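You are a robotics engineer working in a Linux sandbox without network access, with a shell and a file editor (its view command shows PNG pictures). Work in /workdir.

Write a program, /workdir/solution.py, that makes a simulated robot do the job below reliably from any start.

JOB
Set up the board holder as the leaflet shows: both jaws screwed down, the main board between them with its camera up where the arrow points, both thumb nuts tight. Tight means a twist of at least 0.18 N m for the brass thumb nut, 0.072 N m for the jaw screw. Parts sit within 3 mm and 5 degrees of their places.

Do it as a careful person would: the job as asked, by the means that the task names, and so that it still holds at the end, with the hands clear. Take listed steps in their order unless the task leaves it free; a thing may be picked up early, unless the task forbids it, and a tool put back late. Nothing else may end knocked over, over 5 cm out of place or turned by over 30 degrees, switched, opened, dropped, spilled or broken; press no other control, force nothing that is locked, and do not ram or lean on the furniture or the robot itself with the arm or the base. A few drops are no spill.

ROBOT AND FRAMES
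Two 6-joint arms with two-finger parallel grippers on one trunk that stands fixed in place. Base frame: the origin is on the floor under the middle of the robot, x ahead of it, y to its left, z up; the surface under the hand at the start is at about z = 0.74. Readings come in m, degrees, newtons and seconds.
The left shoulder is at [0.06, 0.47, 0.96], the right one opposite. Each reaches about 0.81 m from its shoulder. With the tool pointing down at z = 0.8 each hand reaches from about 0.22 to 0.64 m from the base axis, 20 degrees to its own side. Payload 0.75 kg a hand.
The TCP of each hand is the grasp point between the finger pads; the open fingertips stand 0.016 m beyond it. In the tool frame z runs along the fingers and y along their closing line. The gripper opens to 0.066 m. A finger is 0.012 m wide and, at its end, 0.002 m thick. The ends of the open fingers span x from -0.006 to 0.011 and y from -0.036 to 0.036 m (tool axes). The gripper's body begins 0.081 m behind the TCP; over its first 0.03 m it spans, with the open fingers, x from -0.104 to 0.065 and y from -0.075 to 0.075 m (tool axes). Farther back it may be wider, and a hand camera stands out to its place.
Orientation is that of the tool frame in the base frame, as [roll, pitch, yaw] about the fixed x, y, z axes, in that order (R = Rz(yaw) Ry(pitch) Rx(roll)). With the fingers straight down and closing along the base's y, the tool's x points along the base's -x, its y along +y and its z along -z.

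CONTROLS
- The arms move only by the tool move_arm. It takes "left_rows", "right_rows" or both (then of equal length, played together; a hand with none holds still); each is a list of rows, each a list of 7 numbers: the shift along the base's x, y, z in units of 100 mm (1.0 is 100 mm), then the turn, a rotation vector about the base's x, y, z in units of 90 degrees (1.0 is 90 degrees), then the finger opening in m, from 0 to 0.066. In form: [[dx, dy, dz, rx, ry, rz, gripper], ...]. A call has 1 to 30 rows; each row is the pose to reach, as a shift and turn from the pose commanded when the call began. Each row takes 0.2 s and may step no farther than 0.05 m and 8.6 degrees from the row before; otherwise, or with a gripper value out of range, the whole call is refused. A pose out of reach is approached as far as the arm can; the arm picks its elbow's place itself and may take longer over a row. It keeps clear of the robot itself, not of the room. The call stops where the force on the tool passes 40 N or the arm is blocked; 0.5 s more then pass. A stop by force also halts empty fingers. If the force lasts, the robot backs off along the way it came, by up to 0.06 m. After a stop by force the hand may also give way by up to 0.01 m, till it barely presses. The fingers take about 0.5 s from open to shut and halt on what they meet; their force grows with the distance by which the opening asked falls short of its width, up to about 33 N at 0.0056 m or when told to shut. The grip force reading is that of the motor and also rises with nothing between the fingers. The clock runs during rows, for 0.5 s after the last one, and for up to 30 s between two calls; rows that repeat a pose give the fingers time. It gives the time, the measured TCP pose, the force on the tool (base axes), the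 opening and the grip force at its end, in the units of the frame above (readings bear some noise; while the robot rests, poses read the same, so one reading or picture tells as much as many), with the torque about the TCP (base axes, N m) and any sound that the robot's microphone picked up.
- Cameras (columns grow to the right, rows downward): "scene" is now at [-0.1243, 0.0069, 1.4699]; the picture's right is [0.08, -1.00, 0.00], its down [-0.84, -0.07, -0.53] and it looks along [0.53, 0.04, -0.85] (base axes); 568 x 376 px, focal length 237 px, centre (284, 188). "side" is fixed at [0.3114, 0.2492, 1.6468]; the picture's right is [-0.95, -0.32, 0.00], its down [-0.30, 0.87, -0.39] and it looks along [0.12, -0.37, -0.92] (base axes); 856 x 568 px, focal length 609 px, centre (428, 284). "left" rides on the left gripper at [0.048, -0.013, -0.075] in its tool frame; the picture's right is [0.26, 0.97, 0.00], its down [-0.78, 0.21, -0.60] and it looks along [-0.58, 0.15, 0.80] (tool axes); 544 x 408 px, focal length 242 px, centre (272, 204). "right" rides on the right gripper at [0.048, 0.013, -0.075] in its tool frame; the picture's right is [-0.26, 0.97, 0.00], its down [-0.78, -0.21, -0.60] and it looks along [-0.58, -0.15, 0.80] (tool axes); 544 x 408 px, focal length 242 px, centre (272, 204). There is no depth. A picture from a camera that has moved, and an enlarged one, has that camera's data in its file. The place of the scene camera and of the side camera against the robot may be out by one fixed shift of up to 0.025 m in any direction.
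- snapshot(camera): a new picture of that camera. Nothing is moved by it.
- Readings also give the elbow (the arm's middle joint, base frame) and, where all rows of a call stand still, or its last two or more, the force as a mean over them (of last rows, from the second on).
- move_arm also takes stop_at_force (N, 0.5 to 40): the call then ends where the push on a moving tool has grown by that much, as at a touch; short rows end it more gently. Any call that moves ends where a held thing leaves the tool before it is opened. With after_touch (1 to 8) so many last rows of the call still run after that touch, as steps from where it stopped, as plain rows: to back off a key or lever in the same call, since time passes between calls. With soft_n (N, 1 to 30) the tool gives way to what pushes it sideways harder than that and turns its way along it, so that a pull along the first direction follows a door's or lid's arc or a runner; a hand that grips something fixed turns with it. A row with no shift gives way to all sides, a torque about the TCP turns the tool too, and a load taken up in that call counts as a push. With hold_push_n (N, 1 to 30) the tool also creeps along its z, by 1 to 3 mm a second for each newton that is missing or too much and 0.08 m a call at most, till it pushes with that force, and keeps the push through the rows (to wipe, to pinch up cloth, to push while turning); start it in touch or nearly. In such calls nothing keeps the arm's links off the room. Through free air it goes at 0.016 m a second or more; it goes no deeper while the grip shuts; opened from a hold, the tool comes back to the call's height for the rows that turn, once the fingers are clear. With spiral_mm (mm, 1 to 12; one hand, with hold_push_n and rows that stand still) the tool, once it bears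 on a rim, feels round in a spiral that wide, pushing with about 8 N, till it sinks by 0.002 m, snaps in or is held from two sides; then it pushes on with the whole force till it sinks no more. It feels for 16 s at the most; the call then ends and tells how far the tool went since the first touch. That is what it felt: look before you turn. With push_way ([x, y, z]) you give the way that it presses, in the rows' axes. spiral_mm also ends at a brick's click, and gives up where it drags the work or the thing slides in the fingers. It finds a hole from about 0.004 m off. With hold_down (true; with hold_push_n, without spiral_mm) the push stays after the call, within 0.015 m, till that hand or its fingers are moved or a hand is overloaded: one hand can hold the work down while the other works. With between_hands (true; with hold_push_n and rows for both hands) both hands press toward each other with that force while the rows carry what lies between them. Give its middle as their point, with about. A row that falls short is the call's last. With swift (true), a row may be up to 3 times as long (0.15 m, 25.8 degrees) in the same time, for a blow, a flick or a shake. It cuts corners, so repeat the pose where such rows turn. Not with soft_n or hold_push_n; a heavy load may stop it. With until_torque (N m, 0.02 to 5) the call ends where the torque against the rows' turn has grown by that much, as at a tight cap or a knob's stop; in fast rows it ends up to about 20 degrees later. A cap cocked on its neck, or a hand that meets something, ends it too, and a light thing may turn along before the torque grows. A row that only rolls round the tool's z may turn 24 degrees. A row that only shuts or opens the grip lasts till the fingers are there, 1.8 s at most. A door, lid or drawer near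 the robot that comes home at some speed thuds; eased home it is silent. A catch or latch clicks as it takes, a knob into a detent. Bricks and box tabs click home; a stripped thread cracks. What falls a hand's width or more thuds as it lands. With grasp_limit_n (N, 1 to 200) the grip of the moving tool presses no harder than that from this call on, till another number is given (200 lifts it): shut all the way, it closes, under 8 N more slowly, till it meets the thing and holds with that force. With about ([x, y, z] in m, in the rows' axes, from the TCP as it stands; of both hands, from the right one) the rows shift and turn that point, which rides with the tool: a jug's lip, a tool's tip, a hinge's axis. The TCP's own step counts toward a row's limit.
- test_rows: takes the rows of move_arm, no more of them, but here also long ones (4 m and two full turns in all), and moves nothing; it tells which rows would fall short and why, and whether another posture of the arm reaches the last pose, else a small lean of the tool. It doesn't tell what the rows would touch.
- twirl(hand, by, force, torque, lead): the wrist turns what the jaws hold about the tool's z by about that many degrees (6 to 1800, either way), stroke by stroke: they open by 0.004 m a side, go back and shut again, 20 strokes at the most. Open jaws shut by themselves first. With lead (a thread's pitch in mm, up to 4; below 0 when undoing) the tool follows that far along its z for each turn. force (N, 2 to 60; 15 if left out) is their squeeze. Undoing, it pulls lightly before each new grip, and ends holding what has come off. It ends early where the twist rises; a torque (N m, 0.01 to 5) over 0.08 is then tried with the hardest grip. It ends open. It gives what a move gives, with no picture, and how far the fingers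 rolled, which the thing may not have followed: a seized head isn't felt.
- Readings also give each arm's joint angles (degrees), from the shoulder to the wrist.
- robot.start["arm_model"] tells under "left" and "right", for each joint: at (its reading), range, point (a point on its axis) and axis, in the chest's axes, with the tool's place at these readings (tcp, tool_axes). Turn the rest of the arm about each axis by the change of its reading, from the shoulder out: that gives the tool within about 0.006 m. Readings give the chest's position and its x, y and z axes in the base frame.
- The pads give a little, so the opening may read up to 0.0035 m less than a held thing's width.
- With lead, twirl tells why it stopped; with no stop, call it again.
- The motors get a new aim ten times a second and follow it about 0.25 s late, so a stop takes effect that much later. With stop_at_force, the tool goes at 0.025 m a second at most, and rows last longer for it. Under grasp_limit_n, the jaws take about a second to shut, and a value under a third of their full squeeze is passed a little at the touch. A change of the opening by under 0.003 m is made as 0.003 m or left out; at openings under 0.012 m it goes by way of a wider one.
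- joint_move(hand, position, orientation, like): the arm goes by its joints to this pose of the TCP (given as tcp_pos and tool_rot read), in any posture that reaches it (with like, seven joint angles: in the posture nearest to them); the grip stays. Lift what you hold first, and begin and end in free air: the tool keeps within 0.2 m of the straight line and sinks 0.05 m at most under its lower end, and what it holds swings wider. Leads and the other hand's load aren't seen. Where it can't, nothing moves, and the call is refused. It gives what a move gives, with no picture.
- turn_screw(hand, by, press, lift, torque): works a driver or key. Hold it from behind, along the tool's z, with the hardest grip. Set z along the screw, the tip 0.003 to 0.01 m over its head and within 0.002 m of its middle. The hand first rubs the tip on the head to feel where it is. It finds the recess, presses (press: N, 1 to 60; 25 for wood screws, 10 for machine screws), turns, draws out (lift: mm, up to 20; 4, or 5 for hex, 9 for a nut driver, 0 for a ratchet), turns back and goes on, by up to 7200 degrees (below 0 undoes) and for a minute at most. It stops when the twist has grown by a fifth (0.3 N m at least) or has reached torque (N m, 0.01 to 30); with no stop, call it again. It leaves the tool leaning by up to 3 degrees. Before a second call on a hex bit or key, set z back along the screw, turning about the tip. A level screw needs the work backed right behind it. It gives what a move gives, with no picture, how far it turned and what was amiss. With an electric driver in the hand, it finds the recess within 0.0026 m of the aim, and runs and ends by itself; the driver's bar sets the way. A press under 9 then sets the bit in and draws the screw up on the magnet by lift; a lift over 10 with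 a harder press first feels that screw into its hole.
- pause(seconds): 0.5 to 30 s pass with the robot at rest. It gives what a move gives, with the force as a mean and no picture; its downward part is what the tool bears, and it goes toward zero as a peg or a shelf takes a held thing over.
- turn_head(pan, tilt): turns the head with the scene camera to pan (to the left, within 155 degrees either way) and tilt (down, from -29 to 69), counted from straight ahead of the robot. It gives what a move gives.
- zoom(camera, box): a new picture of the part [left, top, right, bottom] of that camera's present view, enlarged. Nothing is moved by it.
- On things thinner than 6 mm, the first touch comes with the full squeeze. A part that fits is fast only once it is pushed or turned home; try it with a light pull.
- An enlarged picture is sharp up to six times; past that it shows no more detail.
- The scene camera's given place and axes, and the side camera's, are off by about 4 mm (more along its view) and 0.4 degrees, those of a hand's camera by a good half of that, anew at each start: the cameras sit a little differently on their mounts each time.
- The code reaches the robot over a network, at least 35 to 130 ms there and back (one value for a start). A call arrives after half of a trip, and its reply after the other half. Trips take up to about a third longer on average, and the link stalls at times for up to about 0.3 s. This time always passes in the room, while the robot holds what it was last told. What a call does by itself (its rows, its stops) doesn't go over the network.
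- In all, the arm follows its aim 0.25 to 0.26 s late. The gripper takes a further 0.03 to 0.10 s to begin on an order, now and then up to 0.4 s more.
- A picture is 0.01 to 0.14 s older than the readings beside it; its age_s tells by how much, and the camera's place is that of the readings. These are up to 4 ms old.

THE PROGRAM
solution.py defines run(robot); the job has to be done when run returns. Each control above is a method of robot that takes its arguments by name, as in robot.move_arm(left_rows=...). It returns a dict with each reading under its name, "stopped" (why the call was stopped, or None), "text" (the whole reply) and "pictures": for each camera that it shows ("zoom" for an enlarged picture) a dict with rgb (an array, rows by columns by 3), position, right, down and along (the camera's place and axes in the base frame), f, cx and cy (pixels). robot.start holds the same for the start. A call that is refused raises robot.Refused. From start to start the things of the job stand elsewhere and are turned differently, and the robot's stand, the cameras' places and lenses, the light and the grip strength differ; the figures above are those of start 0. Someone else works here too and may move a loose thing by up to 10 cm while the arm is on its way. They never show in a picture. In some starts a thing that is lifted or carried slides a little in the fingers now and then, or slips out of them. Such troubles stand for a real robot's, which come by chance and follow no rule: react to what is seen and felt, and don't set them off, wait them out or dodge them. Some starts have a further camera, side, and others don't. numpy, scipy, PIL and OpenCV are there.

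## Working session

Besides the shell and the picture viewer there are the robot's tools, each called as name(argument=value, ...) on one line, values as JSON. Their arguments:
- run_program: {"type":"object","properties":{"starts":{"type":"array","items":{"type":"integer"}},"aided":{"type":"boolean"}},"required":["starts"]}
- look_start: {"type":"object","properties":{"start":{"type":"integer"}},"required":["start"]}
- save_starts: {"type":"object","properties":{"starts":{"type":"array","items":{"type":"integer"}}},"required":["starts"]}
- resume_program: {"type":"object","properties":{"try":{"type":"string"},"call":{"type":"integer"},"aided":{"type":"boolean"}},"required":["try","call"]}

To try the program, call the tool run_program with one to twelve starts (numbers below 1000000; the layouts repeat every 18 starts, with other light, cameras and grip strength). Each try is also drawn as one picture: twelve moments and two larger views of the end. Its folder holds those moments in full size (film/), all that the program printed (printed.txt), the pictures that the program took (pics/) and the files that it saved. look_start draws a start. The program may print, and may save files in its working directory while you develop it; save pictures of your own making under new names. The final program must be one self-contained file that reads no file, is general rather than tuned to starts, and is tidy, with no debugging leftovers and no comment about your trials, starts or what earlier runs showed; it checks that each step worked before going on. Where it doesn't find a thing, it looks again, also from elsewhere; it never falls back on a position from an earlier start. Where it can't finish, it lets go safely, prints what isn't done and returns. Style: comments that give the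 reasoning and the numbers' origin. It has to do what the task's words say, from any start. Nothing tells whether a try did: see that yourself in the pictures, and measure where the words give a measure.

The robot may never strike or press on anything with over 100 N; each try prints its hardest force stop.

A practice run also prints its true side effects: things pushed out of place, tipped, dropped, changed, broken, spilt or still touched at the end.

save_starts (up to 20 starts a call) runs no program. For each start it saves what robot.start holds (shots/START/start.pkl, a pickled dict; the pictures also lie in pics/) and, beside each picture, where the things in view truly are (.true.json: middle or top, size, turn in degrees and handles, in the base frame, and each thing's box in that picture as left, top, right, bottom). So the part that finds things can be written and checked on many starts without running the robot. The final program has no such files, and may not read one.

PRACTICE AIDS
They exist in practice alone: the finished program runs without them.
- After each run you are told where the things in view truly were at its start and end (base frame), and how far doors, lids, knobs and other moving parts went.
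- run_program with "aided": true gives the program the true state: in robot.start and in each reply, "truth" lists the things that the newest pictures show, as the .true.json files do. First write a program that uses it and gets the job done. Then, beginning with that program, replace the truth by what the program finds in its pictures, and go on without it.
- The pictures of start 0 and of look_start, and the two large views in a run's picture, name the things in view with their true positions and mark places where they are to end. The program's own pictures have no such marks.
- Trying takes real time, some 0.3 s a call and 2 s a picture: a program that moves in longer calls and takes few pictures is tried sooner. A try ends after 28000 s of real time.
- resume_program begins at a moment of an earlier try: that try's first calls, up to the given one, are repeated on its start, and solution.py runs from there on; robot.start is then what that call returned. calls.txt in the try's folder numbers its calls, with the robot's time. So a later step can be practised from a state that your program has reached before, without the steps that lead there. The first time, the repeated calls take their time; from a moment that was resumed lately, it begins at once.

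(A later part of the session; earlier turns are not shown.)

```bash
cd /workdir; cat src/h_hands.py
```

```text
# ----------------------------------------------------------------------------------------------
# Handling: taking a part, setting it into its seat, and turning it
# ----------------------------------------------------------------------------------------------

LEVEL = (0.006, 0.006)   # radians by which a part that stands flat may seem to tilt


class Hands(Planner):
    def check(self, arm, reply=None):
        if arm.held and arm.width < arm.gripped - min(4, arm.gripped / 2):
            arm.held = None
            raise Trouble("it slipped out of the fingers")
        if reply and reply["stopped"]:
            raise Trouble("the %s arm was stopped: %s" % (arm.side, reply["stopped"]))

    def rise(self, arm):
        """Straight up to the carrying height, or by the shoulder alone at the end of the reach."""
        low = min([lowest(gripper(round(arm.width)), arm.pose)]
                  + [lowest(thing.shape.solids, thing.pose) for thing in [arm.held] if thing])
        lack = TABLE + CARRY - low
        if lack > 8 and arm.outline(lifted(arm.pose, lack)) is not None:
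            self.check(arm, arm.go(lifted(arm.pose, lack / 4), lifted(arm.pose, lack)))
        elif lack > 8:
            self.check(arm, arm.drive([arm.q - np.eye(6)[1] * lack / 700 * k for k in (0.3, 1)]))

    def travel(self, arm, T, grip=None):
        """Over to T, coming down on it from the carrying height."""
        for other in self.arms:
            if other is not arm:
                self.park(other)
        self.rise(arm)
        low = min([lowest(gripper(round(arm.width)), T)]
                  + [lowest(thing.shape.solids, T @ arm.hold) for thing in [arm.held] if thing])
        over = lifted(T, max(0.0, TABLE + CARRY - low))
        over = over if arm.outline(over) is not None else lifted(T, max(0.0, TABLE + STUD_TOP + 5 - low))
        arm.parked = False
        self.check(arm, arm.drive(self.route(arm, over), grip))
        self.check(arm, arm.follow(between(over, T, 20)))

    def park(self, arm):
        """Beside the mat, out of the head's view and of the other arm's way."""
        if not arm.parked:
            self.rise(arm)
            self.check(arm, arm.drive(self.route(arm, frame(posture(0, 0), (300, arm.sign * 400, 980)))))
            arm.parked = True

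    def find_fingers(self, arm, view, reach):
        """The fingers' outline tells where the hand's camera truly sits against them."""
        view.blockers, tool = [], inv(arm.eye)
        seen = fit(view, fingers_shape(arm.width), tool, reach, (tool, spread(2.5, rad(0.3))))
        self.note("eye", seen.share, gap(inv(seen.pose), arm.eye)[:3])
        if seen.share > 0.85:
            arm.eye = inv(seen.pose)

    def outlooks(self, arm, point, distance, swings):
        """Poses from which the hand's camera sees a point, one for each swing round it that is in reach."""
        bearing, probe, found = np.arctan2(*(point - arm.shoulder)[1::-1]), Thing(HOLDER, None), []
        for swing in swings:
            # The fingers hide the middle of the picture, so the point is put a little under it.
            axes = [posture(bearing + swing, lean) for lean in rad([10, 20, 30, 40])]
            poses = [frame(R, point - R @ (arm.eye[:3, 3] + distance * unit([-0.42, arm.sign * 0.08, 0.9]))) for R in axes]
            costs = [self.effort(arm, T, OPEN, probe) + 99 * (self.room(shift(25) @ T, OPEN)[1] < 19) for T in poses]
            found += [poses[np.argmin(costs)]] * bool(min(costs) < 20)
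        return found

    def calibrate(self, arm):
        """Looks at the holder from three sides, from so far off that no error can bring a knock."""
        good = 0
        for T in self.outlooks(arm, carry(self.holder.pose, UP * PLATE), 220, rad([0, 35, -35, 70, -70])):
            if good < 3:
                self.travel(arm, T, OPEN)
                good += self.register(self.picture(arm), 15 if good else 60)
        if not good:
            raise Trouble("the %s hand's camera doesn't make out the holder" % arm.side)
        arm.calibrated = True

    def spot(self, arm, thing, mm):
        """Finds a loose part in the hand's picture, within so many mm of where it should be."""
        mounted = self.mounted(thing)
        base = thing if mounted else thing.base or thing   # a screw in its block is found by the block
        if mounted:
            self.register(self.picture(arm))
            mm = 1.0 if thing.base in self.fitted else mm
        if base.shape is SCREW and tilt_of(base.pose) < 1:   # it stands in a jaw's hole
            seen = self.gauge(arm, base, base.pose, (0.6, 0.6, 1.0), 0.02, False)
        else:
            view = self.picture(arm, thing.middle, 2 * base.shape.radius + 4 * mm + 20)
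            tilt = (0.06, 0.06) if base.shape is BOARD or mounted else LEVEL
            if base.shape is SCREW:
                seen = self.silhouette(view, base, 2 * mm + 3)
                seen.place = max(aliases(SCREW, seen.place), key=lambda pose: np.trace(inv(pose) @ base.pose))
            else:
                seen = self.match(view, base, (mm, mm, mm if mounted else min(mm, 1.5)), (*tilt, mm / 60), 4 * mm * (mm > 3))
            # The driver's black flanks show poorly against the fingers; it helps if it is just where it was seen.
            seen.good |= base.shape is DRIVER and mm < 3 and seen.share > 0.56 and norm(gap(seen.place, base.pose)[:3]) < mm
        self.note("spot", seen.share, gap(seen.place, base.pose), view=seen.view, things=[(base, seen.place)])
        if seen.good:
            self.relocate(base, seen.place)
        if not seen.good or base is not thing and self.match(seen.view, thing, 0.4, (0.03, 0.03, 0.001)).share < 0.5:
            self.doubts.append(thing.middle)
            if not (mounted and seen.share > 0.35):   # a poor fit, yet something is there
                thing.base = None
            raise Trouble("it isn't where it was")

    def inspect(self, arm, view):
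        """Finds how the part sits in the fingers. It can slide and swing between the pads; the driver's
        tapered handle can also skew and roll, and its black flanks don't show against the fingers."""
        thing, driver = arm.held, arm.held.shape is DRIVER
        if driver:
            pads = frame(thing.pose[:3, :3], carry(arm.pose, TIP - UP * 12))
            loose, swings, skews = ((2, 1, 2), (0.1, 0.1, 0.15)), range(-16, 17, 8), range(-8, 9, 4)
        else:
            pads = arm.pose @ shift(*TIP - UP * 2)
            loose, swings, skews = ((1.5, 0.4, 1.5), (0.02, 0.06, 0.03)), range(-36, 37, 9), (0,)
        seen = self.match(view, thing, *loose, axes=pads)
        if seen.share < (0.7 if driver else 0.8):
            slides = [frame(exp(rad([skew, swing, 0])), (x, 0, z)) for swing in swings for skew in skews
                      for x, z in ((0, 0), (4, 0), (-4, 0), (0, 4))]
            seen = self.recognise(view, thing, [pads @ slide @ inv(pads) @ thing.pose for slide in slides], *loose, pads)
            # A dark screw shows poorly between the black fingers; it helps if it is just where it should be.
            off = gap(seen.place, thing.pose)
            seen.good |= seen.share > 0.56 and seen.count > 20 and (driver or norm(off[:3]) < 2.5 and norm(off[3:]) < rad(5))
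        self.note("held", seen.share, seen.count, gap(seen.place, thing.pose), view=view, things=[(thing, seen.place)])
        if seen.good:   # the driver's roll doesn't matter: the blades find the recess and the mat rights the handle
            arm.hold = inv(arm.pose) @ seen.place @ flat(0, 0, 0, -driver * yaw_of(inv(thing.pose) @ seen.place))
            arm.update()
        return seen.good

    def close_up(self, arm):
        return self.picture(arm, arm.held.middle, 3 * arm.held.shape.radius + 20)

    def lower(self, arm, point, goal, depth, slack, expected=1.0):
        """Feels down with a point of the tool, which is to meet the goal within the slack, till it
        is so deep under it (True) or is held up (False). Each step that it doesn't follow adds
        about 1.4 N. Higher than a touch is expected, the shoulder's play is the likelier cause."""
        def off():
            return carry(arm.pose, point) - goal

        idle = astray = 0
        while off()[2] > -depth:
            high = off()[2]
            miss = off()[:2] - arm.levers(point)[1] * max(high, 0)
            wait = norm(miss) > slack + 0.3 * max(0, high - 1.5) and high > -1.2
            if idle > (2 if high < expected else 6) or wait and astray > 3 and high < expected:
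                return False
            wait &= astray <= 3
            aside = -0.6 * miss / max(1.0, norm(miss) / (1.5 if high < expected else 5)) * (norm(miss) > 0.7 * slack)
            self.check(arm, arm.step(point, -1.3 * (not wait), aside))
            self.note("  step", wait, miss, high)
            astray = astray + 1 if wait else 0
            idle = 0 if high - off()[2] > 0.4 else idle + (not wait)
        return True

    def back_off(self, arm, point, height):
        """Takes the push away and lifts a point of the tool to this height."""
        for count in range(6):
            lack = height - carry(arm.pose, point)[2]
            if lack > 1:
                if not count:
                    arm.ease()
                self.check(arm, arm.step(point, min(lack, 5)))

    def approach(self, arm, thing, grasp):
        """Hovers over a part and looks at it and its close neighbours. Tells whether the plan holds."""
        planned = thing.pose @ grasp.pose
        self.travel(arm, lifted(planned, 45), grasp.opening)
        self.spot(arm, thing, 6)
        for other in self.loose:
            if other not in (thing, thing.base) and not other.base and clearance(
                    other.shape.solids, other.pose, thing.shape.solids, thing.pose) < 15:
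                seen = self.match(self.picture(arm), other, (4, 4, 1.5), (*LEVEL, 0.07))
                self.note("neighbour", seen.share, gap(seen.place, other.pose))
                self.relocate(other, seen.place if seen.good else other.pose)
        T = thing.pose @ grasp.pose
        return norm(gap(T, planned)[3:]) < rad(12) and self.effort(arm, T, grasp.opening, thing) < np.inf

    def pick(self, arm, thing, grasp):
        """Takes a part and lifts it. Tells whether it could be seen how it sits in the fingers."""
        def at(z):
            return lifted(thing.pose @ grasp.pose, z)

        self.check(arm, arm.go(at(30), at(15)))
        self.spot(arm, thing, 1.5)
        self.check(arm, arm.go(at(9)))
        goal = carry(at(0), TIP)
        if thing.shape is BOARD or thing.shape is SCREW and tilt_of(thing.pose) > 1:   # so low that the tips have to touch down
            self.lower(arm, TIP, goal, 0.8, 1.0)
        else:
            self.lower(arm, TIP, goal, -0.6, 1.0, -1)
            self.back_off(arm, TIP, goal[2] - 1.5)
        if carry(arm.pose, TIP)[2] > goal[2] + 4:
            raise Trouble("the fingers don't get down to it")
        miss = inv(arm.pose) @ at(0)
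        arm.pinch(0)
        self.note("grip", gap(miss, np.eye(4)), arm.width, arm.squeeze)
        if not -4 < arm.width - grasp.width < 2.5:
            arm.pinch(grasp.opening)
            raise Trouble("the fingers didn't get hold of it")
        self.origins.setdefault(thing.shape, thing.pose)
        # Closing centres the part between the pads and squares it up to them.
        arm.held, arm.gripped, arm.opening, thing.base = thing, arm.width, grasp.opening, None
        arm.hold = shift(*(carry(miss, TIP) - TIP) * (1, 0, 1)) @ inv(grasp.pose)
        arm.update()
        self.check(arm, arm.go(*(lifted(arm.pose, z) for z in (3, 7, 12, 18, 25, 34))))
        if self.inspect(arm, self.close_up(arm)):
            return True
        self.rise(arm)   # against another background
        return self.inspect(arm, self.close_up(arm))

    def let_go(self, arm):
        arm.ease()
        arm.pinch(arm.opening)
        arm.held = None
        arm.go(lifted(arm.pose, 6), lifted(arm.pose, 25))

    def put(self, arm, seat):
        """Sets the held part into its seat; it stays in the fingers. The joints jitter by about
        1 mm, more than the holes' clearance, so the part is touched down and slid till it drops in."""
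        thing = arm.held
        _, chosen, pose = self.way_in(arm, seat)
        nominal = carry(pose, seat.point) + UP * seat.entry
        mouth = nominal.copy()

        def at(*heights):
            cost, _, pose = self.way_in(arm, seat, [chosen])
            if cost == np.inf:
                raise Trouble("it can't be set down as it sits in the fingers")
            return [shift(*(mouth - carry(pose, seat.point) + UP * z)) @ pose @ inv(arm.hold) for z in heights]

        def off():
            return carry(thing.pose, seat.point) - mouth

        def height():
            return off()[2]

        def look(anew=False):
            if anew or thing.shape is not SCREW:
                self.register(self.picture(arm))
            view = self.picture(arm, mouth + UP * 9, 70) if thing.shape is SCREW else self.close_up(arm)
            self.inspect(arm, view)
            if seat.guide.shape is JAW:   # the hole is the jaw's, and the jaw can shift on its stud
                seen = self.match(view, seat.guide, 0.7, (*LEVEL, 0.02))
                if not seen.good:   # swung round it, perhaps onto a rail
                    stud = carry(seat.guide.pose, (STUD_X - JAW_X, 0, 0))
                    seen = self.recognise(view, seat.guide, [swung(lifted(seat.guide.pose, 1), UP * turn, stud)
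                                                             for turn in rad(np.arange(-12, 13, 3))], 1, 0.04)
                self.note("guide", seen.share, gap(seen.place, seat.guide.pose))
                mouth[:] = carry(seen.place if seen.good else seat.guide.pose, (HOLE_X - JAW_X, 0, JAW_HIGH))

        def point():
            return carry(arm.hold, seat.point)

        def sink(around):
            """Down the stud or the hole, centred anew wherever it sticks. A screw that hasn't gone in
            by its own width would topple when let go; on its way it draws a shifted jaw into place."""
            mouth[:] = nominal + around
            for again in range(3):
                if height() > 10 - seat.entry + seat.slack or again:
                    arm.ease()
                    self.check(arm, arm.go(*at(*np.arange(height() - 1, 6 - seat.entry, -5),
                                               min(height() - 0.5, seat.slack + 4 - seat.entry))))
                self.lower(arm, point(), mouth, seat.entry - seat.slack + 2.5 * (not seat.slack), 1.0, 2 - seat.entry)
                self.note("down", off(), seat.entry)
                if height() < seat.slack + 2 - seat.entry:
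                    return True
            return thing.shape is not SCREW

        self.travel(arm, *at(20))
        if seat.guide is None:
            self.check(arm, arm.go(*at(12, 6)))
            self.lower(arm, point(), mouth, 8, 5, 2.5)
            return
        look(True)
        self.check(arm, arm.go(*at(14, 9)))
        caught = min(2.8, seat.entry - 1.5)   # deeper than any chamfer or error of sight
        slack = 0.6 if thing.shape is SCREW else 0.9
        for attempt in range(12):
            look(attempt % 3 == 0)
            if norm(gap(*at(0), arm.pose)[3:]) > rad(3):   # it has swung between the pads
                self.check(arm, arm.go(*at(14, 12, 9)))
                look(True)
            # Where the first tries miss, the sight may be out: the later ones spiral round the mouth.
            around = exp(UP * 2.4 * attempt)[0] * slack * np.sqrt(max(0, attempt - 2))
            self.lower(arm, point(), mouth + around, caught, slack)
            self.note("stop", off())
            look()
            self.note("caught?", off())
            if height() < -1:
                self.lower(arm, point(), mouth + around, caught, slack)
            if height() < -caught and sink(around):
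                return
            self.back_off(arm, point(), mouth[2] + 6)
        raise Trouble("it doesn't go in")

    def gauge(self, arm, thing, pose, mm, turn, anew=True):
        """Looks at a part on the holder that should be at about this pose."""
        if anew:
            self.register(self.picture(arm))
        view = self.picture(arm, carry(pose, thing.shape.solids[0].middle), 3 * thing.shape.radius + 20)
        guesses = [lifted(pose, z) for z in (0, -1.5, 1.5, 3, 5, 8)]
        # A short search as well, since a wide one can be drawn off by the rails' bright edges.
        seen = max((self.recognise(view, thing, guesses, np.minimum(mm, most), turn) for most in (0.7, 9)), key=Fit.worth)
        self.note("gauge", seen.share, gap(seen.place, pose), view=view, things=[(thing, seen.place)])
        return seen

    def idle_twists(self, arm, poses):
        """The twist that the wrist reads at each step of a turn through free air. It is the joints'
        friction, which changes smoothly along the way and reaches 0.3 N m where the hand leans far."""
        twists = []
        for T in poses:
            self.check(arm, arm.follow([T]))
            twists.append(arm.twist)
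        self.note("idle", np.array(twists))
        return np.convolve(np.pad(twists, 2, "reflect"), np.array([1, 2, 3, 2, 1]) / 9, "valid")

    def ready(self, arm):
        if not arm.calibrated:
            self.calibrate(arm)


class Turning:
    """Runs a screw or a thumb nut down its thread by strokes of the fingers, and tightens the nut."""

    def __init__(self, hands, thing):
        self.hands, self.thing, self.nut = hands, thing, thing.shape is NUT
        self.pitch, self.width, self.opening = (1.0, 2 * NUT_R, 39) if self.nut else (0.8, 2 * HEAD_R, 21)   # M6, M5
        self.home, self.axis = TABLE + DECK + (0.4 if self.nut else -SHANK), shift(*thing.pose[:2, 3])
        self.arm, self.lean, self.first, self.last = hands.sweep(thing, *self.span(self.home), self.opening)
        self.angles = np.linspace(0, self.first - self.last, int(deg(self.first - self.last) / 7.5) + 2)[1:]
        self.idle = None

    @property
    def left(self):
        """How far it still has to go down."""
        return self.thing.pose[2, 3] - self.home

    def span(self, z):
        """From the fingertips' height up to the top of what they hold, for the part at z."""
        if self.nut:
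            return z + 7, z + NUT_HIGH
        return max(z + SHANK - 2.5, TABLE + DECK + 0.2), z + SHANK + HEAD

    def at(self, heading, z=0.0):
        return shift(z=z) @ self.axis @ pinch_pose(0, 0, *self.span(self.thing.pose[2, 3]), heading, self.lean)

    def measure(self, anew=True):
        seen = self.hands.gauge(self.arm, self.thing, self.thing.pose, (0.25, 0.25, 1.0), (0.01, 0.01, 0.001), anew)
        if seen.good:
            self.thing.pose = lifted(self.axis, max(self.home, seen.place[2, 3]))
        return seen

    def holds(self):
        """The pads give by 1.2 to 1.8 mm on a good hold."""
        return -2.0 < self.arm.width - self.width < 0.5

    def swing(self, poses):
        """Turns till the twist grows by a little over the task's, and tells whether it did."""
        return "torque" in (self.arm.follow(poses, pressing=True, until_torque=0.23)["stopped"] or "")

    def slip(self, poses):
        """Turns all the way, however the pads slip."""
        return not self.arm.follow(poses, pressing=True)["stopped"]

    def wrench(self, poses):
        """Turns step by step, reading the twist at rest, and tells whether it passed the task's 0.18 N m
        by more than the reading's noise (0.035). It goes on to 0.33 if the pads hold that."""
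        most = 0.0
        for pose, idle in zip(poses, self.idle):
            if most > 0.33 or not self.slip([pose]) or not self.holds():
                break
            most = max(most, self.arm.twist - idle)
        self.hands.note("twist", most)
        return most > 0.22

    def stroke(self, turn, slack):
        """One grip and turn. Tells how far the fingers went with a good hold, and what the turn found."""
        hands, arm, first = self.hands, self.arm, self.first
        goal, touching = carry(self.at(first), TIP), not self.nut and self.left < 2.2
        floor = goal[2] - 1 - self.nut * min(self.left, 3)   # any lower, the fingers would foul a jaw's brackets
        for _ in range(3):   # the shoulder may overshoot either way
            # Once little of the screw's head is left to hold, the tips go down on the jaw.
            free = hands.lower(arm, TIP, goal, *((-0.6, slack) if touching else (-1.0, slack, -1)))
            hands.back_off(arm, TIP, floor)
            high = carry(arm.pose, TIP)[2] - goal[2]
            if high < 2.5 or not free:
                break
        miss = carry(inv(flat(*carry(self.at(first), TIP), first)), carry(arm.pose, TIP))   #dbg
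        arm.pinch(0)
        # It follows the thread, 1 mm ahead, which keeps a light push on it.
        before = arm.pose
        found = self.holds() and turn([self.at(first - a, -1 - self.pitch * a / 2 / np.pi) for a in self.angles])
        turned, held = wrap(yaw_of(before @ inv(arm.pose)) - 1.5) + 1.5, self.holds()
        hands.note("stroke", turn == self.wrench or slack < 1, deg(turned), miss, arm.width, arm.twist, found and turn != self.slip and "torque")
        self.thing.pose = lifted(self.thing.pose, -min(self.left, self.pitch * turned / 2 / np.pi))
        arm.ease()
        if arm.width < self.width / 2:   # the fingers have shut beside it, so they get clear before they open
            high = 13.0
            hands.check(arm, arm.go(lifted(arm.pose, 6), lifted(arm.pose, 18)))
        arm.pinch(self.opening)
        self.swing_back(turned, max(0.0, high - 1))   # over whatever the tips have come down on
        return turned * held, found and held

    def swing_back(self, turned, higher=0.0):
        headings = np.linspace(self.first - turned, self.first, int(abs(deg(turned)) / 7.5) + 2)
        self.hands.check(self.arm, self.arm.follow([self.at(heading, 4.5 + self.nut + higher) for heading in headings]))

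    def run_down(self):
        """Long strokes, with a look about once a turn, till it is seen or felt to be down. They end
        well short of the nut's seat, since a stop on torque comes up to 20 degrees late."""
        since, lowest_yet, idle, enough = 0.0, self.left, 0, 1.3 if self.nut else 0.1
        for _ in range(90):
            if self.left < enough and self.nut:
                return
            turned, stopped = self.stroke(*((self.swing, 2.2) if self.nut else (self.slip, 1.3)))
            stopped &= self.nut
            since += turned
            if since > rad(300) or stopped or not turned or self.left < enough:
                if self.measure().good and self.left < enough + min(0.3 + 0.4 * stopped + 0.2 * idle, 1.1):
                    return
                idle = 0 if self.left < lowest_yet - 0.3 else idle + 1
                since, lowest_yet = 0.0, lowest_yet if idle else self.left
                if idle > 7:
                    break
        raise Trouble("it doesn't run down its thread")

    def make_tight(self):
        """The pads slip on the knurl till they meet a rib, one in 30 degrees; then the wrist feels
        the twist. It has to be felt in three strokes."""
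        firm, self.idle = 0, self.hands.idle_twists(self.arm, [self.at(self.first - a, 5.5) for a in self.angles])
        self.swing_back(self.angles[-1])
        for _ in range(24):
            firm += self.stroke(self.wrench, 2.0)[1]
            if firm == 3:
                return
        raise Trouble("it can't be felt to be tight")

    def snug(self):
        """A further turn takes the screw to its seat, where the pads slip; the rest is the driver's work."""
        turned = 0.0
        for _ in range(7):
            if turned < 2 * np.pi:
                turned += self.stroke(self.slip, 1.0)[0]

    def tighten(self):
        self.hands.ready(self.arm)
        self.arm.opening = self.opening
        for heading in (self.last, self.first):   # looks from both ends set the arm's model right
            self.hands.travel(self.arm, self.at(heading, 22), self.opening)
            self.measure()
        self.arm.go(self.at(self.first, 10), self.at(self.first, 6))
        self.run_down()
        self.make_tight() if self.nut else self.snug()
        self.arm.go(lifted(self.arm.pose, 6), lifted(self.arm.pose, 22))
        if self.measure().good and self.left > 1.3:
            raise Trouble("it is stuck short of its seat")


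class Driving:
    """Tightens a screw with the driver that a hand holds, by swinging the hand round the driver's axis."""

    def __init__(self, hands, arm, seat):
        self.hands, self.arm, self.mouth = hands, arm, seat.pose[:3, 3]
        cost, self.pose, first, last = hands.stance(arm, arm.held, arm.hold, seat)
        if cost == np.inf:
            raise Trouble("the arm can't swing it round the screw")
        self.headings = np.arange(first, last - 0.01, -rad(5))
        self.heading, self.idle, self.excess = self.headings[-1], None, 0.0
        hands.note("stance", cost, deg(tilt_of(self.pose(first))), deg(tilt_of(self.pose((first + last) / 2))), deg(tilt_of(self.pose(last))), deg(wrap(first)), deg(wrap(last)))

    @property
    def tip(self):
        return self.arm.hold[:3, 3]

    def at(self, heading, z):
        return lifted(self.pose(heading), z) @ inv(self.arm.hold)

    def look(self):
        """Tells how far beside the recess the tip is seen. Its distance from the camera is the least
        sure, so that is counted where the line of sight to it passes 1.5 mm under the head's top."""
        hands, arm = self.hands, self.arm
        hands.register(hands.picture(arm))
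        view = hands.picture(arm, carry(arm.held.pose, UP * 25), 110)
        hands.inspect(arm, view)
        hands.note("tip", arm.held.pose[:3, 3] - self.mouth, self.tip)
        return norm(cast(view.camera[:3, 3], arm.held.pose[None, :3, 3], self.mouth[2] - 1.5) - self.mouth[:2])

    def enter(self, attempt):
        """Sets the tip into the recess, a funnel that takes it from 2 mm off."""
        self.hands.check(self.arm, self.arm.go(*(self.at(self.headings[0], z) for z in (9, 7))))
        self.look()
        around = exp(UP * 2.4 * attempt)[0] * np.sqrt(max(0, attempt - 1))
        passed = self.hands.lower(self.arm, self.tip, self.mouth + around, 4.5, 0.8)
        return self.look() < 2 and not passed

    def stroke(self):
        """Turns step by step, pressing with 8 N, and tells whether the screw got tight. Its twist grows
        by 0.05 N m a step. What that has over 0.17, more than friction and noise can feign, is summed;
        so it ends at about 0.35 N m, or after some more steps if the handle slips earlier."""
        arm, drift = self.arm, np.zeros(2)

        def aim(heading, press):
            q = arm.joints(shift(*-drift) @ self.at(heading, -2.5))
            return q + arm.lead(q, self.tip, -press * self.pose(heading)[:3, 2])

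        self.hands.check(arm, arm.drive([aim(self.heading, press) for press in (4, 6, 8)], pressing=True))
        for self.heading, idle in zip(self.headings[1:], self.idle):
            self.hands.check(arm, arm.drive([aim(self.heading, 8)], pressing=True))
            # The hand is steered back over the recess, or the handle would swing between the pads.
            drift = 0.8 * drift + 0.5 * (arm.held.pose[:2, 3] - self.mouth[:2])
            self.excess += max(0.0, arm.twist - idle - 0.17)
            self.hands.note("  turn", round(deg(wrap(self.heading))), arm.twist - idle, arm.force, arm.held.pose[:3, 3] - self.mouth, arm.q * 0 + np.r_[deg(arm.q - arm.joints(self.at(self.heading, -2.5)))[:3], (arm.q - arm.joints(self.at(self.heading, -2.5)))[3:]], globals().get('probe_truth', str)())
            if self.excess > 0.4:
                return self.look() < 2.5
        return False

    def draw_out(self):
        """What the joints' friction keeps of the twist can jam the blades, so they turn back a little as they rise."""
        arm = self.arm
        arm.ease()
        self.hands.check(arm, arm.follow([arm.held.pose @ flat(0, 0, z, rad(z)) @ inv(arm.hold) for z in (2, 4, 6, 9)]))

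    def swing_back(self):
        self.hands.check(self.arm, self.arm.follow([self.at(h, 12) for h in self.headings[::-1] if h >= self.heading]))
        self.heading = self.headings[0]

    def tighten(self):
        hands, arm, misses = self.hands, self.arm, 0
        hands.travel(arm, self.at(self.headings[0], 26))
        self.look()   # looks from both ends set the arm's model right
        hands.check(arm, arm.go(self.at(self.headings[0], 12)))
        self.idle = hands.idle_twists(arm, [self.at(heading, 12) for heading in self.headings[1:]])
        self.look()
        for _ in range(16):
            self.swing_back()
            misses = 0 if self.enter(misses) else misses + 1
            tight = not misses and self.stroke()
            self.draw_out()
            if tight:
                return True
        raise Trouble("the screw can't be felt to be tight")
```

```bash
cd /workdir; cat src/i_job.py; cat src/d_arm.py
```

```text
# ----------------------------------------------------------------------------------------------
# The job, in the leaflet's order
# ----------------------------------------------------------------------------------------------

# Each step is a part and the end of the holder that it goes to: 1 where the arrow points, or -1.
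# The driver goes to each screw and then back to where it lay.
STEPS = [(JAW, -1), (JAW, 1), (SCREW, 1), (SCREW, -1), (DRIVER, -1), (DRIVER, 1), (DRIVER, 0),
         (BOARD, 0), (NUT, -1), (NUT, 1)]
GAZES = [(0, 52), (-14, 46), (14, 58), (0, 40)]   # the head's pan and tilt, in degrees


class Setback(Exception):
    """A step that was done has come undone; the exception holds that step."""


class Job(Hands):
    def __init__(self, robot):
        super().__init__(robot)
        self.todo, self.upset = list(STEPS), False

    def look_round(self, shape):
        """The loose parts of a shape. It looks with the head first, then with each hand's camera."""
        def found():
            return [thing for thing in self.loose if thing.shape is shape and self.trusted(thing)]

        for arm in self.arms:
            self.park(arm)
        for gaze in GAZES:
            chart = self.overview(*gaze)
            if self.holder is None and self.find_holder(chart):
                chart = self.overview(*gaze)
            if self.holder and (self.leaflet or self.find_leaflet(chart)):
                for end in (-1, 1) if shape is SCREW else ():
                    self.peek(end)
                self.survey(chart, shape)
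                if shape in self.before:
                    self.search(chart, shape, fallen=True)
                self.note("survey", [(thing.shape.name, thing.middle.round()) for thing in self.loose])
                if found():
                    return found()
        if not self.leaflet:
            raise Trouble("the holder and its leaflet aren't in view")
        for arm in self.arms:   # the head can't see behind the holder, nor close to the trunk
            self.ready(arm)
            for point in ([self.holder.pose[:3, 3] + (0, arm.sign * y, 0) for y in (200, 0, -130)]
                          + [np.array([NEAREST[0] + 50, arm.sign * y, TABLE]) for y in (60, 230)]):
                self.scan(arm, shape, point)
                if found():
                    return found()
        self.doubts = []
        raise Trouble("no loose %s is to be had" % shape.name)

    def peek(self, end):
        """Looks whether a jaw without its screw is still on its stud, and whether a screw stands in
        its hole after all: one that slips out right over it drops back in."""
        def blue(*circle):
            return np.median(tints(view.colour(view.pixel(carry(seen.pose, ring(*circle)))[None]))[..., BLUE])

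        if self.fitted_at(SCREW, end):
            return
        jaw = self.fitted_at(JAW, end)
        hole = self.hole(jaw).pose
        view = self.picture(None, hole[:3, 3], 150)
        seen = self.match(view, jaw, (4, 4, 1), (*LEVEL, 0.02))
        self.note("peek", seen.share, seen.count, gap(seen.place, jaw.pose))
        if seen.share < 0.45:
            self.fitted.remove(jaw)
            raise Setback(JAW, end)
        if seen.good and blue(HOLE_X - JAW_X, 0, SHANK + HEAD - 1, 2) > 0.5 * blue(5, 0, JAW_HIGH, 8):
            self.loose = [thing for thing in self.loose if thing.base is not jaw]   # no head hides the jaw's top
        elif seen.good and SCREW in self.before and not self.screw_in(jaw):
            screw, there = Thing(SCREW, hole, jaw), seen.place @ inv(jaw.pose) @ hole
            if self.recognise(view, screw, [lifted(there, z) for z in (0, 2, 4)], (0.6, 0.6, 1.0), 0.02).share > 0.6:
                self.loose.append(screw)

    def scan(self, arm, shape, point):
        """Searches the mat round a point with a hand's camera."""
        poses = self.outlooks(arm, point, 230, rad([0, 40, -40, 80, -80]))
        if poses:   # the camera has to be well ahead of the trunk to see down its front
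            self.travel(arm, min(poses, key=lambda T: short((T @ arm.eye)[0, 3], NEAREST[0] + 60, 1)), OPEN)
            chart = Chart(self.picture(arm))
            for thing in self.things:
                chart.cover(thing, 1)
            for kind in (BLOCK, SCREW) if shape is SCREW else (shape,):
                self.search(chart, kind)
            if shape is not SCREW:
                self.search(chart, shape, fallen=True)

    def seat(self, shape, end):
        H = self.holder.pose
        if shape is JAW:
            return Seat(JAW, H @ flat(end * JAW_X, 0, PLATE, np.pi * (end < 0)), self.holder,
                        STUD_TOP - PLATE, (STUD_X - JAW_X, 0, 0))
        if shape is SCREW:
            return self.hole(self.fitted_at(JAW, end))
        if shape is DRIVER and end:
            screw = self.fitted_at(SCREW, end)
            return Seat(DRIVER, shift(*screw.pose[:2, 3], TABLE + DECK + HEAD), screw)
        if shape is DRIVER:
            return Seat(DRIVER, self.origins[DRIVER])
        if shape is BOARD:
            return Seat(BOARD, H @ shift(z=DECK), self.holder, BRACKET)
        return Seat(NUT, H @ shift(end * STUD_X, 0, NUT_START), self.holder, STUD_TOP - NUT_START)

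    def sits(self, arm, thing, seat):
        """Looks whether the part that was let go sits as it should. If it lies askew, it stays a
        loose part, to be taken again; if it isn't there, it has to be searched for."""
        shape = thing.shape
        due = flat(*seat.pose[:3, 3], yaw_of(thing.pose)) if shape in (SCREW, NUT) else seat.pose
        # Sideways and upward in mm, and tilt in degrees. A jaw on a rail tilts by 3.8 degrees and a
        # board on a bracket by 2.3; the jaw's screw hole has to lie over the plate's.
        aside, high, tilt = {JAW: (1.1, 1.6, 2.2), BOARD: (2.5, 1.2, 1.9), NUT: (1.6, 3.5, 7), SCREW: (1.8, 6, 8)}[shape]
        point = (HOLE_X - JAW_X, 0, 0) if shape is JAW else (0, 0, 0)
        for again in range(3):
            if again:   # from higher up, more of the holder shows
                self.check(arm, arm.go(lifted(arm.pose, 20)))
            seen = self.gauge(arm, thing, due, 1.5 + again, 0.04)
            if seen.good:
                thing.pose, thing.base = seen.place, seat.guide
                off = carry(seen.place, point) - carry(due, point)
                if norm(off[:2]) < aside and off[2] < high and deg(tilt_of(seen.place)) < tilt:
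                    thing.pose = flat(*seen.place[:2, 3], due[2, 3], yaw_of(seen.place)) if shape is JAW else due
                    return
        raise Trouble("it sits askew" if thing.base else "it isn't to be seen in its place")

    def fetch(self, things, seat):
        """Takes one of these loose parts. Tells the arm, and the seat or halt that it can take it to."""
        shape, mounted = things[0].shape, [thing for thing in things if self.mounted(thing)]
        if mounted or shape is not SCREW:   # the one that is on the holder already, or on the seat's side
            things = [max(mounted or things, key=lambda thing: thing.pose[1, 3] * (seat.pose - self.holder.pose)[1, 3])]
        for _ in range(6):   # what a hand's camera finds may call for another plan
            thing, arm, grasp, alias, to = self.plan(things, seat)
            if arm.held:
                return arm, to
            thing.pose = aliases(shape, thing.pose)[alias]
            if not arm.calibrated:
                self.calibrate(arm)
            elif self.approach(arm, thing, grasp):
                self.before.setdefault(shape, self.chart)
                if not self.pick(arm, thing, grasp) and to.guide:
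                    raise Trouble("it doesn't sit in the fingers as it should")
                return arm, to
        raise Trouble("no plan for it holds")

    def leg(self, shape, seat):
        """Takes a loose part to the seat and returns it, or only to a halt if no hand reaches both."""
        held = [arm.held for arm in self.arms if arm.held]
        things = held or self.look_round(shape)
        if shape is DRIVER and not seat.guide and not held:   # it is back if seen within half of the task's bounds
            thing = things[0]
            if norm(thing.middle - carry(seat.pose, shape.solids[0].middle)) < 25 and (
                    thing.pose[:3, 2] @ seat.pose[:3, 2] > np.cos(rad(15))):
                return thing
        arm, to = self.fetch(things, seat)
        thing = arm.held
        if shape is DRIVER and to.guide:
            return Driving(self, arm, to).tighten()
        self.put(arm, to)
        self.let_go(arm)
        if to.guide:
            self.sits(arm, thing, to)
        if to is seat and to.guide:
            self.loose.remove(thing)
            self.fitted.append(thing)
            return thing

    def recover(self):
        """Lays down on the mat whatever a hand holds, and gets the hands clear."""
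        for arm in self.arms:
            if not arm.parked:
                arm.ease()
            if arm.held:
                halts = [halt for halt in self.halts(arm.held) if not halt.guide]
                self.put(arm, min(halts, key=lambda halt: halt.cost + self.way_in(arm, halt)[0]))
                self.let_go(arm)
            elif arm.grip == 0:
                self.let_go(arm)
            self.rise(arm)

    def persist(self, what, step, tries, vital=False):
        """Repeats a step, clearing up after each mishap, till it gives a result or keeps failing alike.
        A vital step is one that the later ones can't do without."""
        troubles, self.mishaps, self.doubts = [], [], []
        while tries and not (len(troubles) > 5 and len(set(troubles[-6:])) == 1):
            tries -= 1
            try:
                if self.upset:
                    self.recover()
                self.upset, result = False, step()
                if result:
                    return result
            except Trouble as trouble:
                self.upset = True
                troubles.append(str(trouble))
                self.mishaps += [(arm, arm.pose) for arm in self.arms if not arm.parked]
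                print("The %s: %s." % (what, trouble))
        if vital:
            raise Trouble("the %s can't be done" % what)
        print("Not done: the %s." % what)

    def tighten(self, thing):
        Turning(self, thing).tighten()
        return True

    def mount(self, shape, end):
        if shape is DRIVER and not end and DRIVER not in self.origins:   # it was never taken
            return
        what = shape.name if shape is not DRIVER else "driver's work" if end else "driver's return"
        thing = self.persist(what, lambda: self.leg(shape, self.seat(shape, end)), 14, shape is not DRIVER)
        if shape in (SCREW, NUT):
            self.persist("turning of the " + shape.name, lambda: self.tighten(thing), 3)

    def finish(self):
        try:
            if self.leaflet is None:
                self.persist("first look", lambda: self.look_round(JAW), 2, True)
            for _ in range(len(STEPS) + 6):   # enough for three setbacks
                try:
                    if self.todo:
                        self.mount(*self.todo[0])
                        self.todo.pop(0)
                except Setback as setback:
                    print("A %s has come off its place and is fitted again." % setback.args[0].name)
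                    self.todo.insert(0, setback.args)
        except Trouble as trouble:
            print("Giving up, as %s." % trouble)
        if self.todo:
            print("Not done: %s." % ", ".join(shape.name for shape, _ in self.todo))
        for arm in self.arms:
            self.persist("parking of the %s arm" % arm.side, lambda: self.park(arm) or True, 3)

    def work(self):
        for arm in self.arms:
            self.find_fingers(arm, arm.lens, (24, 12, 6, 3, 2))
        self.finish()


def run(robot):
    Job(robot).work()
# ----------------------------------------------------------------------------------------------
# An arm: where its hand truly is, and how to get it somewhere in spite of the joints' friction
# ----------------------------------------------------------------------------------------------

JOINTS = [0, 1, 3, 4, 5, 6]   # of the seven readings, the third belongs to no joint
OPEN = 66.0
WRIST = np.array([0.0, 0.0, -200.0])   # where the wrist's axes meet, in the tool frame
STRAIGHTEST = 12.0                     # degrees of bend that the elbow always keeps
STIFFNESS = np.array([150, 200, 230, 50, 120, 50])   # N m a radian, roughly, as the joints give way


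def short(value, enough, scale):
    """A cost that grows with the square of what a value lacks."""
    return (max(0.0, enough - value) / scale) ** 2


def posture(heading, lean):
    """Tool axes for fingers that lean from straight down toward the heading and close across it."""
    return exp(UP * heading) @ exp([0, -lean, 0]) @ np.diag([-1.0, 1.0, -1.0])


def between(A, B, mm=30.0, degrees=7.0):
    """Poses along the straight way from A to B, without A."""
    d = gap(B, A)
    n = int(np.ceil(max(norm(d[:3]) / mm, deg(norm(d[3:])) / degrees, 1e-6)))
    return [nudge(A, d * (k + 1) / n) for k in range(n)]


class Arm:
    """The readings come from the motors and miss the true hand by some mm and degrees. A Kalman
    filter learns that from each picture of the holder. Its state: six joint offsets, the shoulder's
    mounting, the hand's mounting, and a remainder that holds only near the present posture."""

    PRIOR = np.r_[rad([2.0] * 6), 15, 15, 3, rad([0.7, 0.7, 1.5]), [2.0] * 3, rad([0.4] * 3),
                  0.5, 0.5, 0.8, rad([0.15] * 3)]

    def __init__(self, bench, side):
        self.bench, self.side, self.sign, start = bench, side, 1 if side == "left" else -1, bench.robot.start
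        model, chest = start["arm_model"][side], np.array(start["chest position"])
        self.zero = rad(np.array(model["at"])[JOINTS])
        self.limits = rad(np.array(model["range"])[JOINTS])
        self.points = (np.array(model["point"])[JOINTS] + chest) * 1000
        self.axes = unit(np.array(model["axis"])[JOINTS])
        self.end = frame(Rotation.from_matrix(np.array(model["tool_axes"]).T).as_matrix(),
                         (np.array(model["tcp"]) + chest) * 1000)
        self.shoulder = self.points[1]
        self.upper, self.fore = norm(self.points[2] - self.shoulder), norm(carry(self.end, WRIST) - self.points[2])
        self.crank = np.arccos(unit(self.points[2] - self.shoulder)[2]) - self.zero[1]   # of the upper arm
        self.x, self.P = np.zeros(24), np.diag(self.PRIOR ** 2)
        self.grip, self.opening, self.held, self.q, self.parked, self.calibrated = OPEN, OPEN, None, None, False, False
        self.read(start)
        self.goal, self.lag = self.q, np.zeros(6)   # the angles last asked for; the aim's lead on them
        self.commanded = posture(yaw_of(self.told) + np.pi, 0)   # the hands begin straight down
        self.lens = View(start["pictures"][side])
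        self.eye = inv(self.told) @ self.lens.told   # the camera in the tool frame

    def chain(self, q):
        T, axes, points = np.eye(4), [], []
        for axis, point, angle in zip(self.axes, self.points, q - self.zero):
            axes.append(T[:3, :3] @ axis)
            points.append(T[:3, :3] @ point + T[:3, 3])
            R = exp(axis * angle)
            T = T @ frame(R, point - R @ point)
        T = T @ self.end
        return T, np.c_[np.cross(axes, T[:3, 3] - points), axes].T

    def truly(self, q):
        T, J = self.chain(q + self.x[:6])
        return nudge(self.mount @ T @ self.hand, self.x[18:]), J

    def outline(self, T):
        """The joint angles for T in closed form, elbow up and wrist bent down; None if too far."""
        T = inv(self.mount) @ nudge(T, -self.x[18:]) @ inv(self.hand)
        x, y, z = carry(T, WRIST) - self.shoulder
        cosine = (x * x + y * y + z * z - self.upper ** 2 - self.fore ** 2) / (2 * self.upper * self.fore)
        if abs(cosine) > np.cos(rad(STRAIGHTEST)):
            return None
        waist, bend = np.arctan2(y, x), np.arccos(cosine)
        rise = np.arctan2(np.hypot(x, y), z) - np.arctan2(self.fore * np.sin(bend), self.upper + self.fore * cosine)
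        M = (exp(UP * waist) @ exp([0, rise + bend, 0])).T @ T[:3, :3]
        way = self.axes[0, 2]
        return np.array([way * waist, rise - self.crank, bend + self.crank, way * np.arctan2(M[1, 2], M[0, 2]),
                         np.arccos(np.clip(M[2, 2], -1, 1)), way * np.arctan2(M[2, 1], -M[2, 0])]) - self.x[:6]

    def strain(self, q):
        """What a posture costs: nothing well inside the arm's range, endless beyond it."""
        if q is None:
            return np.inf
        spare = deg(np.minimum(q - self.limits[:, 0], self.limits[:, 1] - q))
        bend, forearm, pitch = deg([q[2] + self.x[2] - self.crank, q[3], q[4]])
        if spare[1] < 0.8 or spare[3:].min() < 6 or pitch < 18 or abs(forearm) > 115:
            return np.inf
        return (short(spare[1], 7, 5) + short(spare[1], 3.8, 0.9) + short(spare[3:].min(), 20, 12)
                + short(bend, 36, 14) + short(pitch, 40, 16) + 0.5 * (forearm / 90) ** 2)

    @staticmethod
    def solve(forward, T, q):
        for _ in range(12):
            F, J = forward(q)
            miss = gap(T, F)
            if norm(miss[:3]) < 0.02 and norm(miss[3:]) < 1e-4:
                break
            step = np.linalg.lstsq(J, miss, rcond=1e-6)[0]
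            q = q + step * min(1, 0.2 / np.abs(step).max())
        return q

    def joints(self, T):
        """The joint angles that truly put the hand at T; at the end of the reach it leans a little."""
        tip = carry(T, TIP)
        axis = unit(np.cross(T[:3, 2], tip - self.shoulder))
        for lean in rad(np.arange(0, 8, 0.1)):
            leaning = swung(T, axis * lean, tip)
            q = self.outline(leaning)
            if q is not None and (np.abs(np.clip(q, *self.limits.T) - q) < 0.02).all():
                return self.solve(self.truly, leaning, q)
        raise Trouble("a pose is out of the %s arm's reach" % self.side)

    def read(self, reply):
        side = self.side
        self.width, self.squeeze = reply[side + "_gripper_width"] * 1000, reply[side + "_grasp_force"]
        self.twist = reply[side + "_wrist_torque"][2]
        self.force, self.torque = np.array(reply[side + "_ft_force"]), np.array(reply[side + "_wrist_torque"])   #dbg
        told = frame(Rotation.from_euler("xyz", reply[side + "_tool_rot"], degrees=True).as_matrix(),
                     np.array(reply[side + "_tcp_pos"]) * 1000)
        # The pose is read more finely than the angles are, so the angles are taken from it.
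        q = self.solve(self.chain, told, rad(np.array(reply[side + "_joint angles"])[JOINTS]))
        if self.q is not None:
            keep = np.exp(-deg(norm(q - self.q)) / 40)
            self.x[18:] *= keep
            self.P[18:] *= keep
            self.P[:, 18:] *= keep
            self.P[18:, 18:] += np.diag(self.PRIOR[18:] ** 2) * (1 - keep ** 2)
        self.told, self.q = told, q
        self.update()

    def update(self):
        self.mount = nudge(shift(*self.shoulder), self.x[6:12]) @ shift(*-self.shoulder)
        self.hand = nudge(np.eye(4), self.x[12:18])
        self.pose = self.truly(self.q)[0]
        if self.held:
            self.held.pose = self.pose @ self.hold

    def sensitivity(self, point):
        """How the state moves and turns the hand, told about a point."""
        T, J = self.truly(self.q)
        H = np.hstack([J, about(self.shoulder, T[:3, 3]), np.kron(np.eye(2), T[:3, :3]), np.eye(6)])
        return about(T[:3, 3], point) @ H

    def learn(self, seen, place):
        """Takes in the fit of a thing whose place is known."""
        x0 = self.x.copy()
        for _ in range(2):
            camera = self.pose @ self.eye
            turn = np.kron(np.eye(2), camera[:3, :3])
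            noise = turn @ np.linalg.inv(seen.info + spread(30, 0.5)) @ turn.T
            H = self.sensitivity(place[:3, 3])
            gain = self.P @ H.T @ np.linalg.inv(H @ self.P @ H.T + noise)
            self.x = x0 + gain @ (gap(place, camera @ seen.pose) + H @ (self.x - x0))
            self.update()
        self.P = self.P - gain @ H @ self.P

    def play(self, q):
        """Friction holds a joint still while its aim moves within this half width, as measured by
        small steps to and fro. The shoulder's grows with the load, that is with the reach."""
        reach = norm((carry(self.chain(q)[0], WRIST) - self.shoulder)[:2])
        return rad([0.17, 0.00195 * reach, 0.4, 0.05, 0.15, 0.13])

    def send(self, aims, grips, **options):
        """Sends the motors' aims as rows, filled in so that none steps too far. Rows count from
        the commanded pose, which the hand sags from; that sag is kept, turning with the waist."""
        aim, steps = self.goal + self.lag, []
        start = last = frame(self.commanded, self.chain(aim)[0][:3, 3])
        sag, waist = log(self.commanded @ self.chain(aim)[0][:3, :3].T), aim[0]

        def command(q):
            return nudge(self.chain(q)[0], np.r_[0, 0, 0, exp(self.axes[0] * (q[0] - waist)) @ sag])

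        for to, grip in zip(aims, np.broadcast_to(self.grip if grips is None else grips, len(aims))):
            d = gap(command(to), last)
            n = int(max(norm(d[:3]) / 45, deg(norm(d[3:])) / 8)) + 1
            steps += [(command(aim + (to - aim) * (k + 1) / n), grip) for k in range(n)]
            aim, last = to, steps[-1][0]
        for k in range(0, len(steps), 30):
            rows = [[*(gap(T, start) / np.repeat([100, np.pi / 2], 3)), grip / 1000] for T, grip in steps[k:k + 30]]
            start, self.grip = steps[k:k + 30][-1]
            reply = self.bench.call("move_arm", **{self.side + "_rows": np.array(rows).tolist()}, **options)
            self.commanded = (self.told if reply["stopped"] else start)[:3, :3]
            if reply["stopped"]:
                break
        return reply

    def drive(self, angles, grips=None, pressing=False, **options):
        """One call through these joint angles. A joint that turns back has its aim taken across its
        play. In free air the move starts from where the arm is; when pressing, from where it was
        last sent, since what it falls short by is then the push."""
        if not pressing:
            self.goal = self.q
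        q, lag, aims = self.goal, self.lag, []
        for to in angles:
            moves = ((to - q) * lag > 0) | (np.abs(to - q) > rad([0.03, 0.08, 0.1, 0.1, 0.1, 0.1]))
            lag = np.where(moves, np.sign(to - q) * self.play(to), lag)
            if not aims and abs(lag[1] - self.lag[1]) > rad(0.3):   # the shoulder would set off late
                aims.append(q + np.r_[self.lag[0], lag[1], self.lag[2:]])
            q = np.where(moves, to, q)
            aims.append(q + lag)
        reply = self.send(aims, grips, **options)
        self.goal, self.lag = (self.q, 0 * lag) if reply["stopped"] else (q, lag)
        return reply

    def pinch(self, grip, **options):
        """Only the fingers move; such a row lasts till they are there."""
        return self.send([self.goal + self.lag], grip, **options)

    def ease(self):
        """Takes the push away, so that the hand doesn't spring when it lets go."""
        self.send([self.q], None)
        self.goal, self.lag = self.q, 0 * self.lag

    def follow(self, poses, grips=None, pressing=False, **options):
        return self.drive([self.joints(T) for T in poses], grips, pressing, **options)

    def go(self, *stations, grip=None, pressing=False, **options):
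        poses = [self.truly(self.goal)[0] if pressing else self.pose]
        for T in stations:
            poses += between(poses[-1], T)
        return self.follow(poses[1:], grip, pressing, **options)

    def levers(self, point):
        """How each joint moves a point of the tool; and how far it goes aside with each mm that the
        shoulder alone lifts it."""
        T, J = self.truly(self.q)
        J = (about(T[:3, 3], carry(T, point)) @ J)[:3]
        return J, J[:2, 1] / J[2, 1]

    def lead(self, q, point, force):
        """How far the aims must lie beyond these angles for a point of the tool to press with this force."""
        T, J = self.truly(q)
        return force @ (about(T[:3, 3], carry(T, point)) @ J)[:3] / 1000 / STIFFNESS

    def step(self, point, up, aside=(0, 0)):
        """Shifts the aim of a point of the tool, whether or not it has followed so far: up by the
        shoulder alone, aside by the wrist alone. In a straight step the wrist would swing out
        wherever the shoulder sticks or something is in the way."""
        J, slant = self.levers(point)
        W = J[:2, 3:5] - np.outer(slant, J[2, 3:5])
        wrist = np.linalg.solve(W.T @ W + 900 * np.eye(2), W.T @ aside)
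        return self.drive([self.goal + np.r_[0, up / J[2, 1], 0, wrist, 0]], pressing=True)
```

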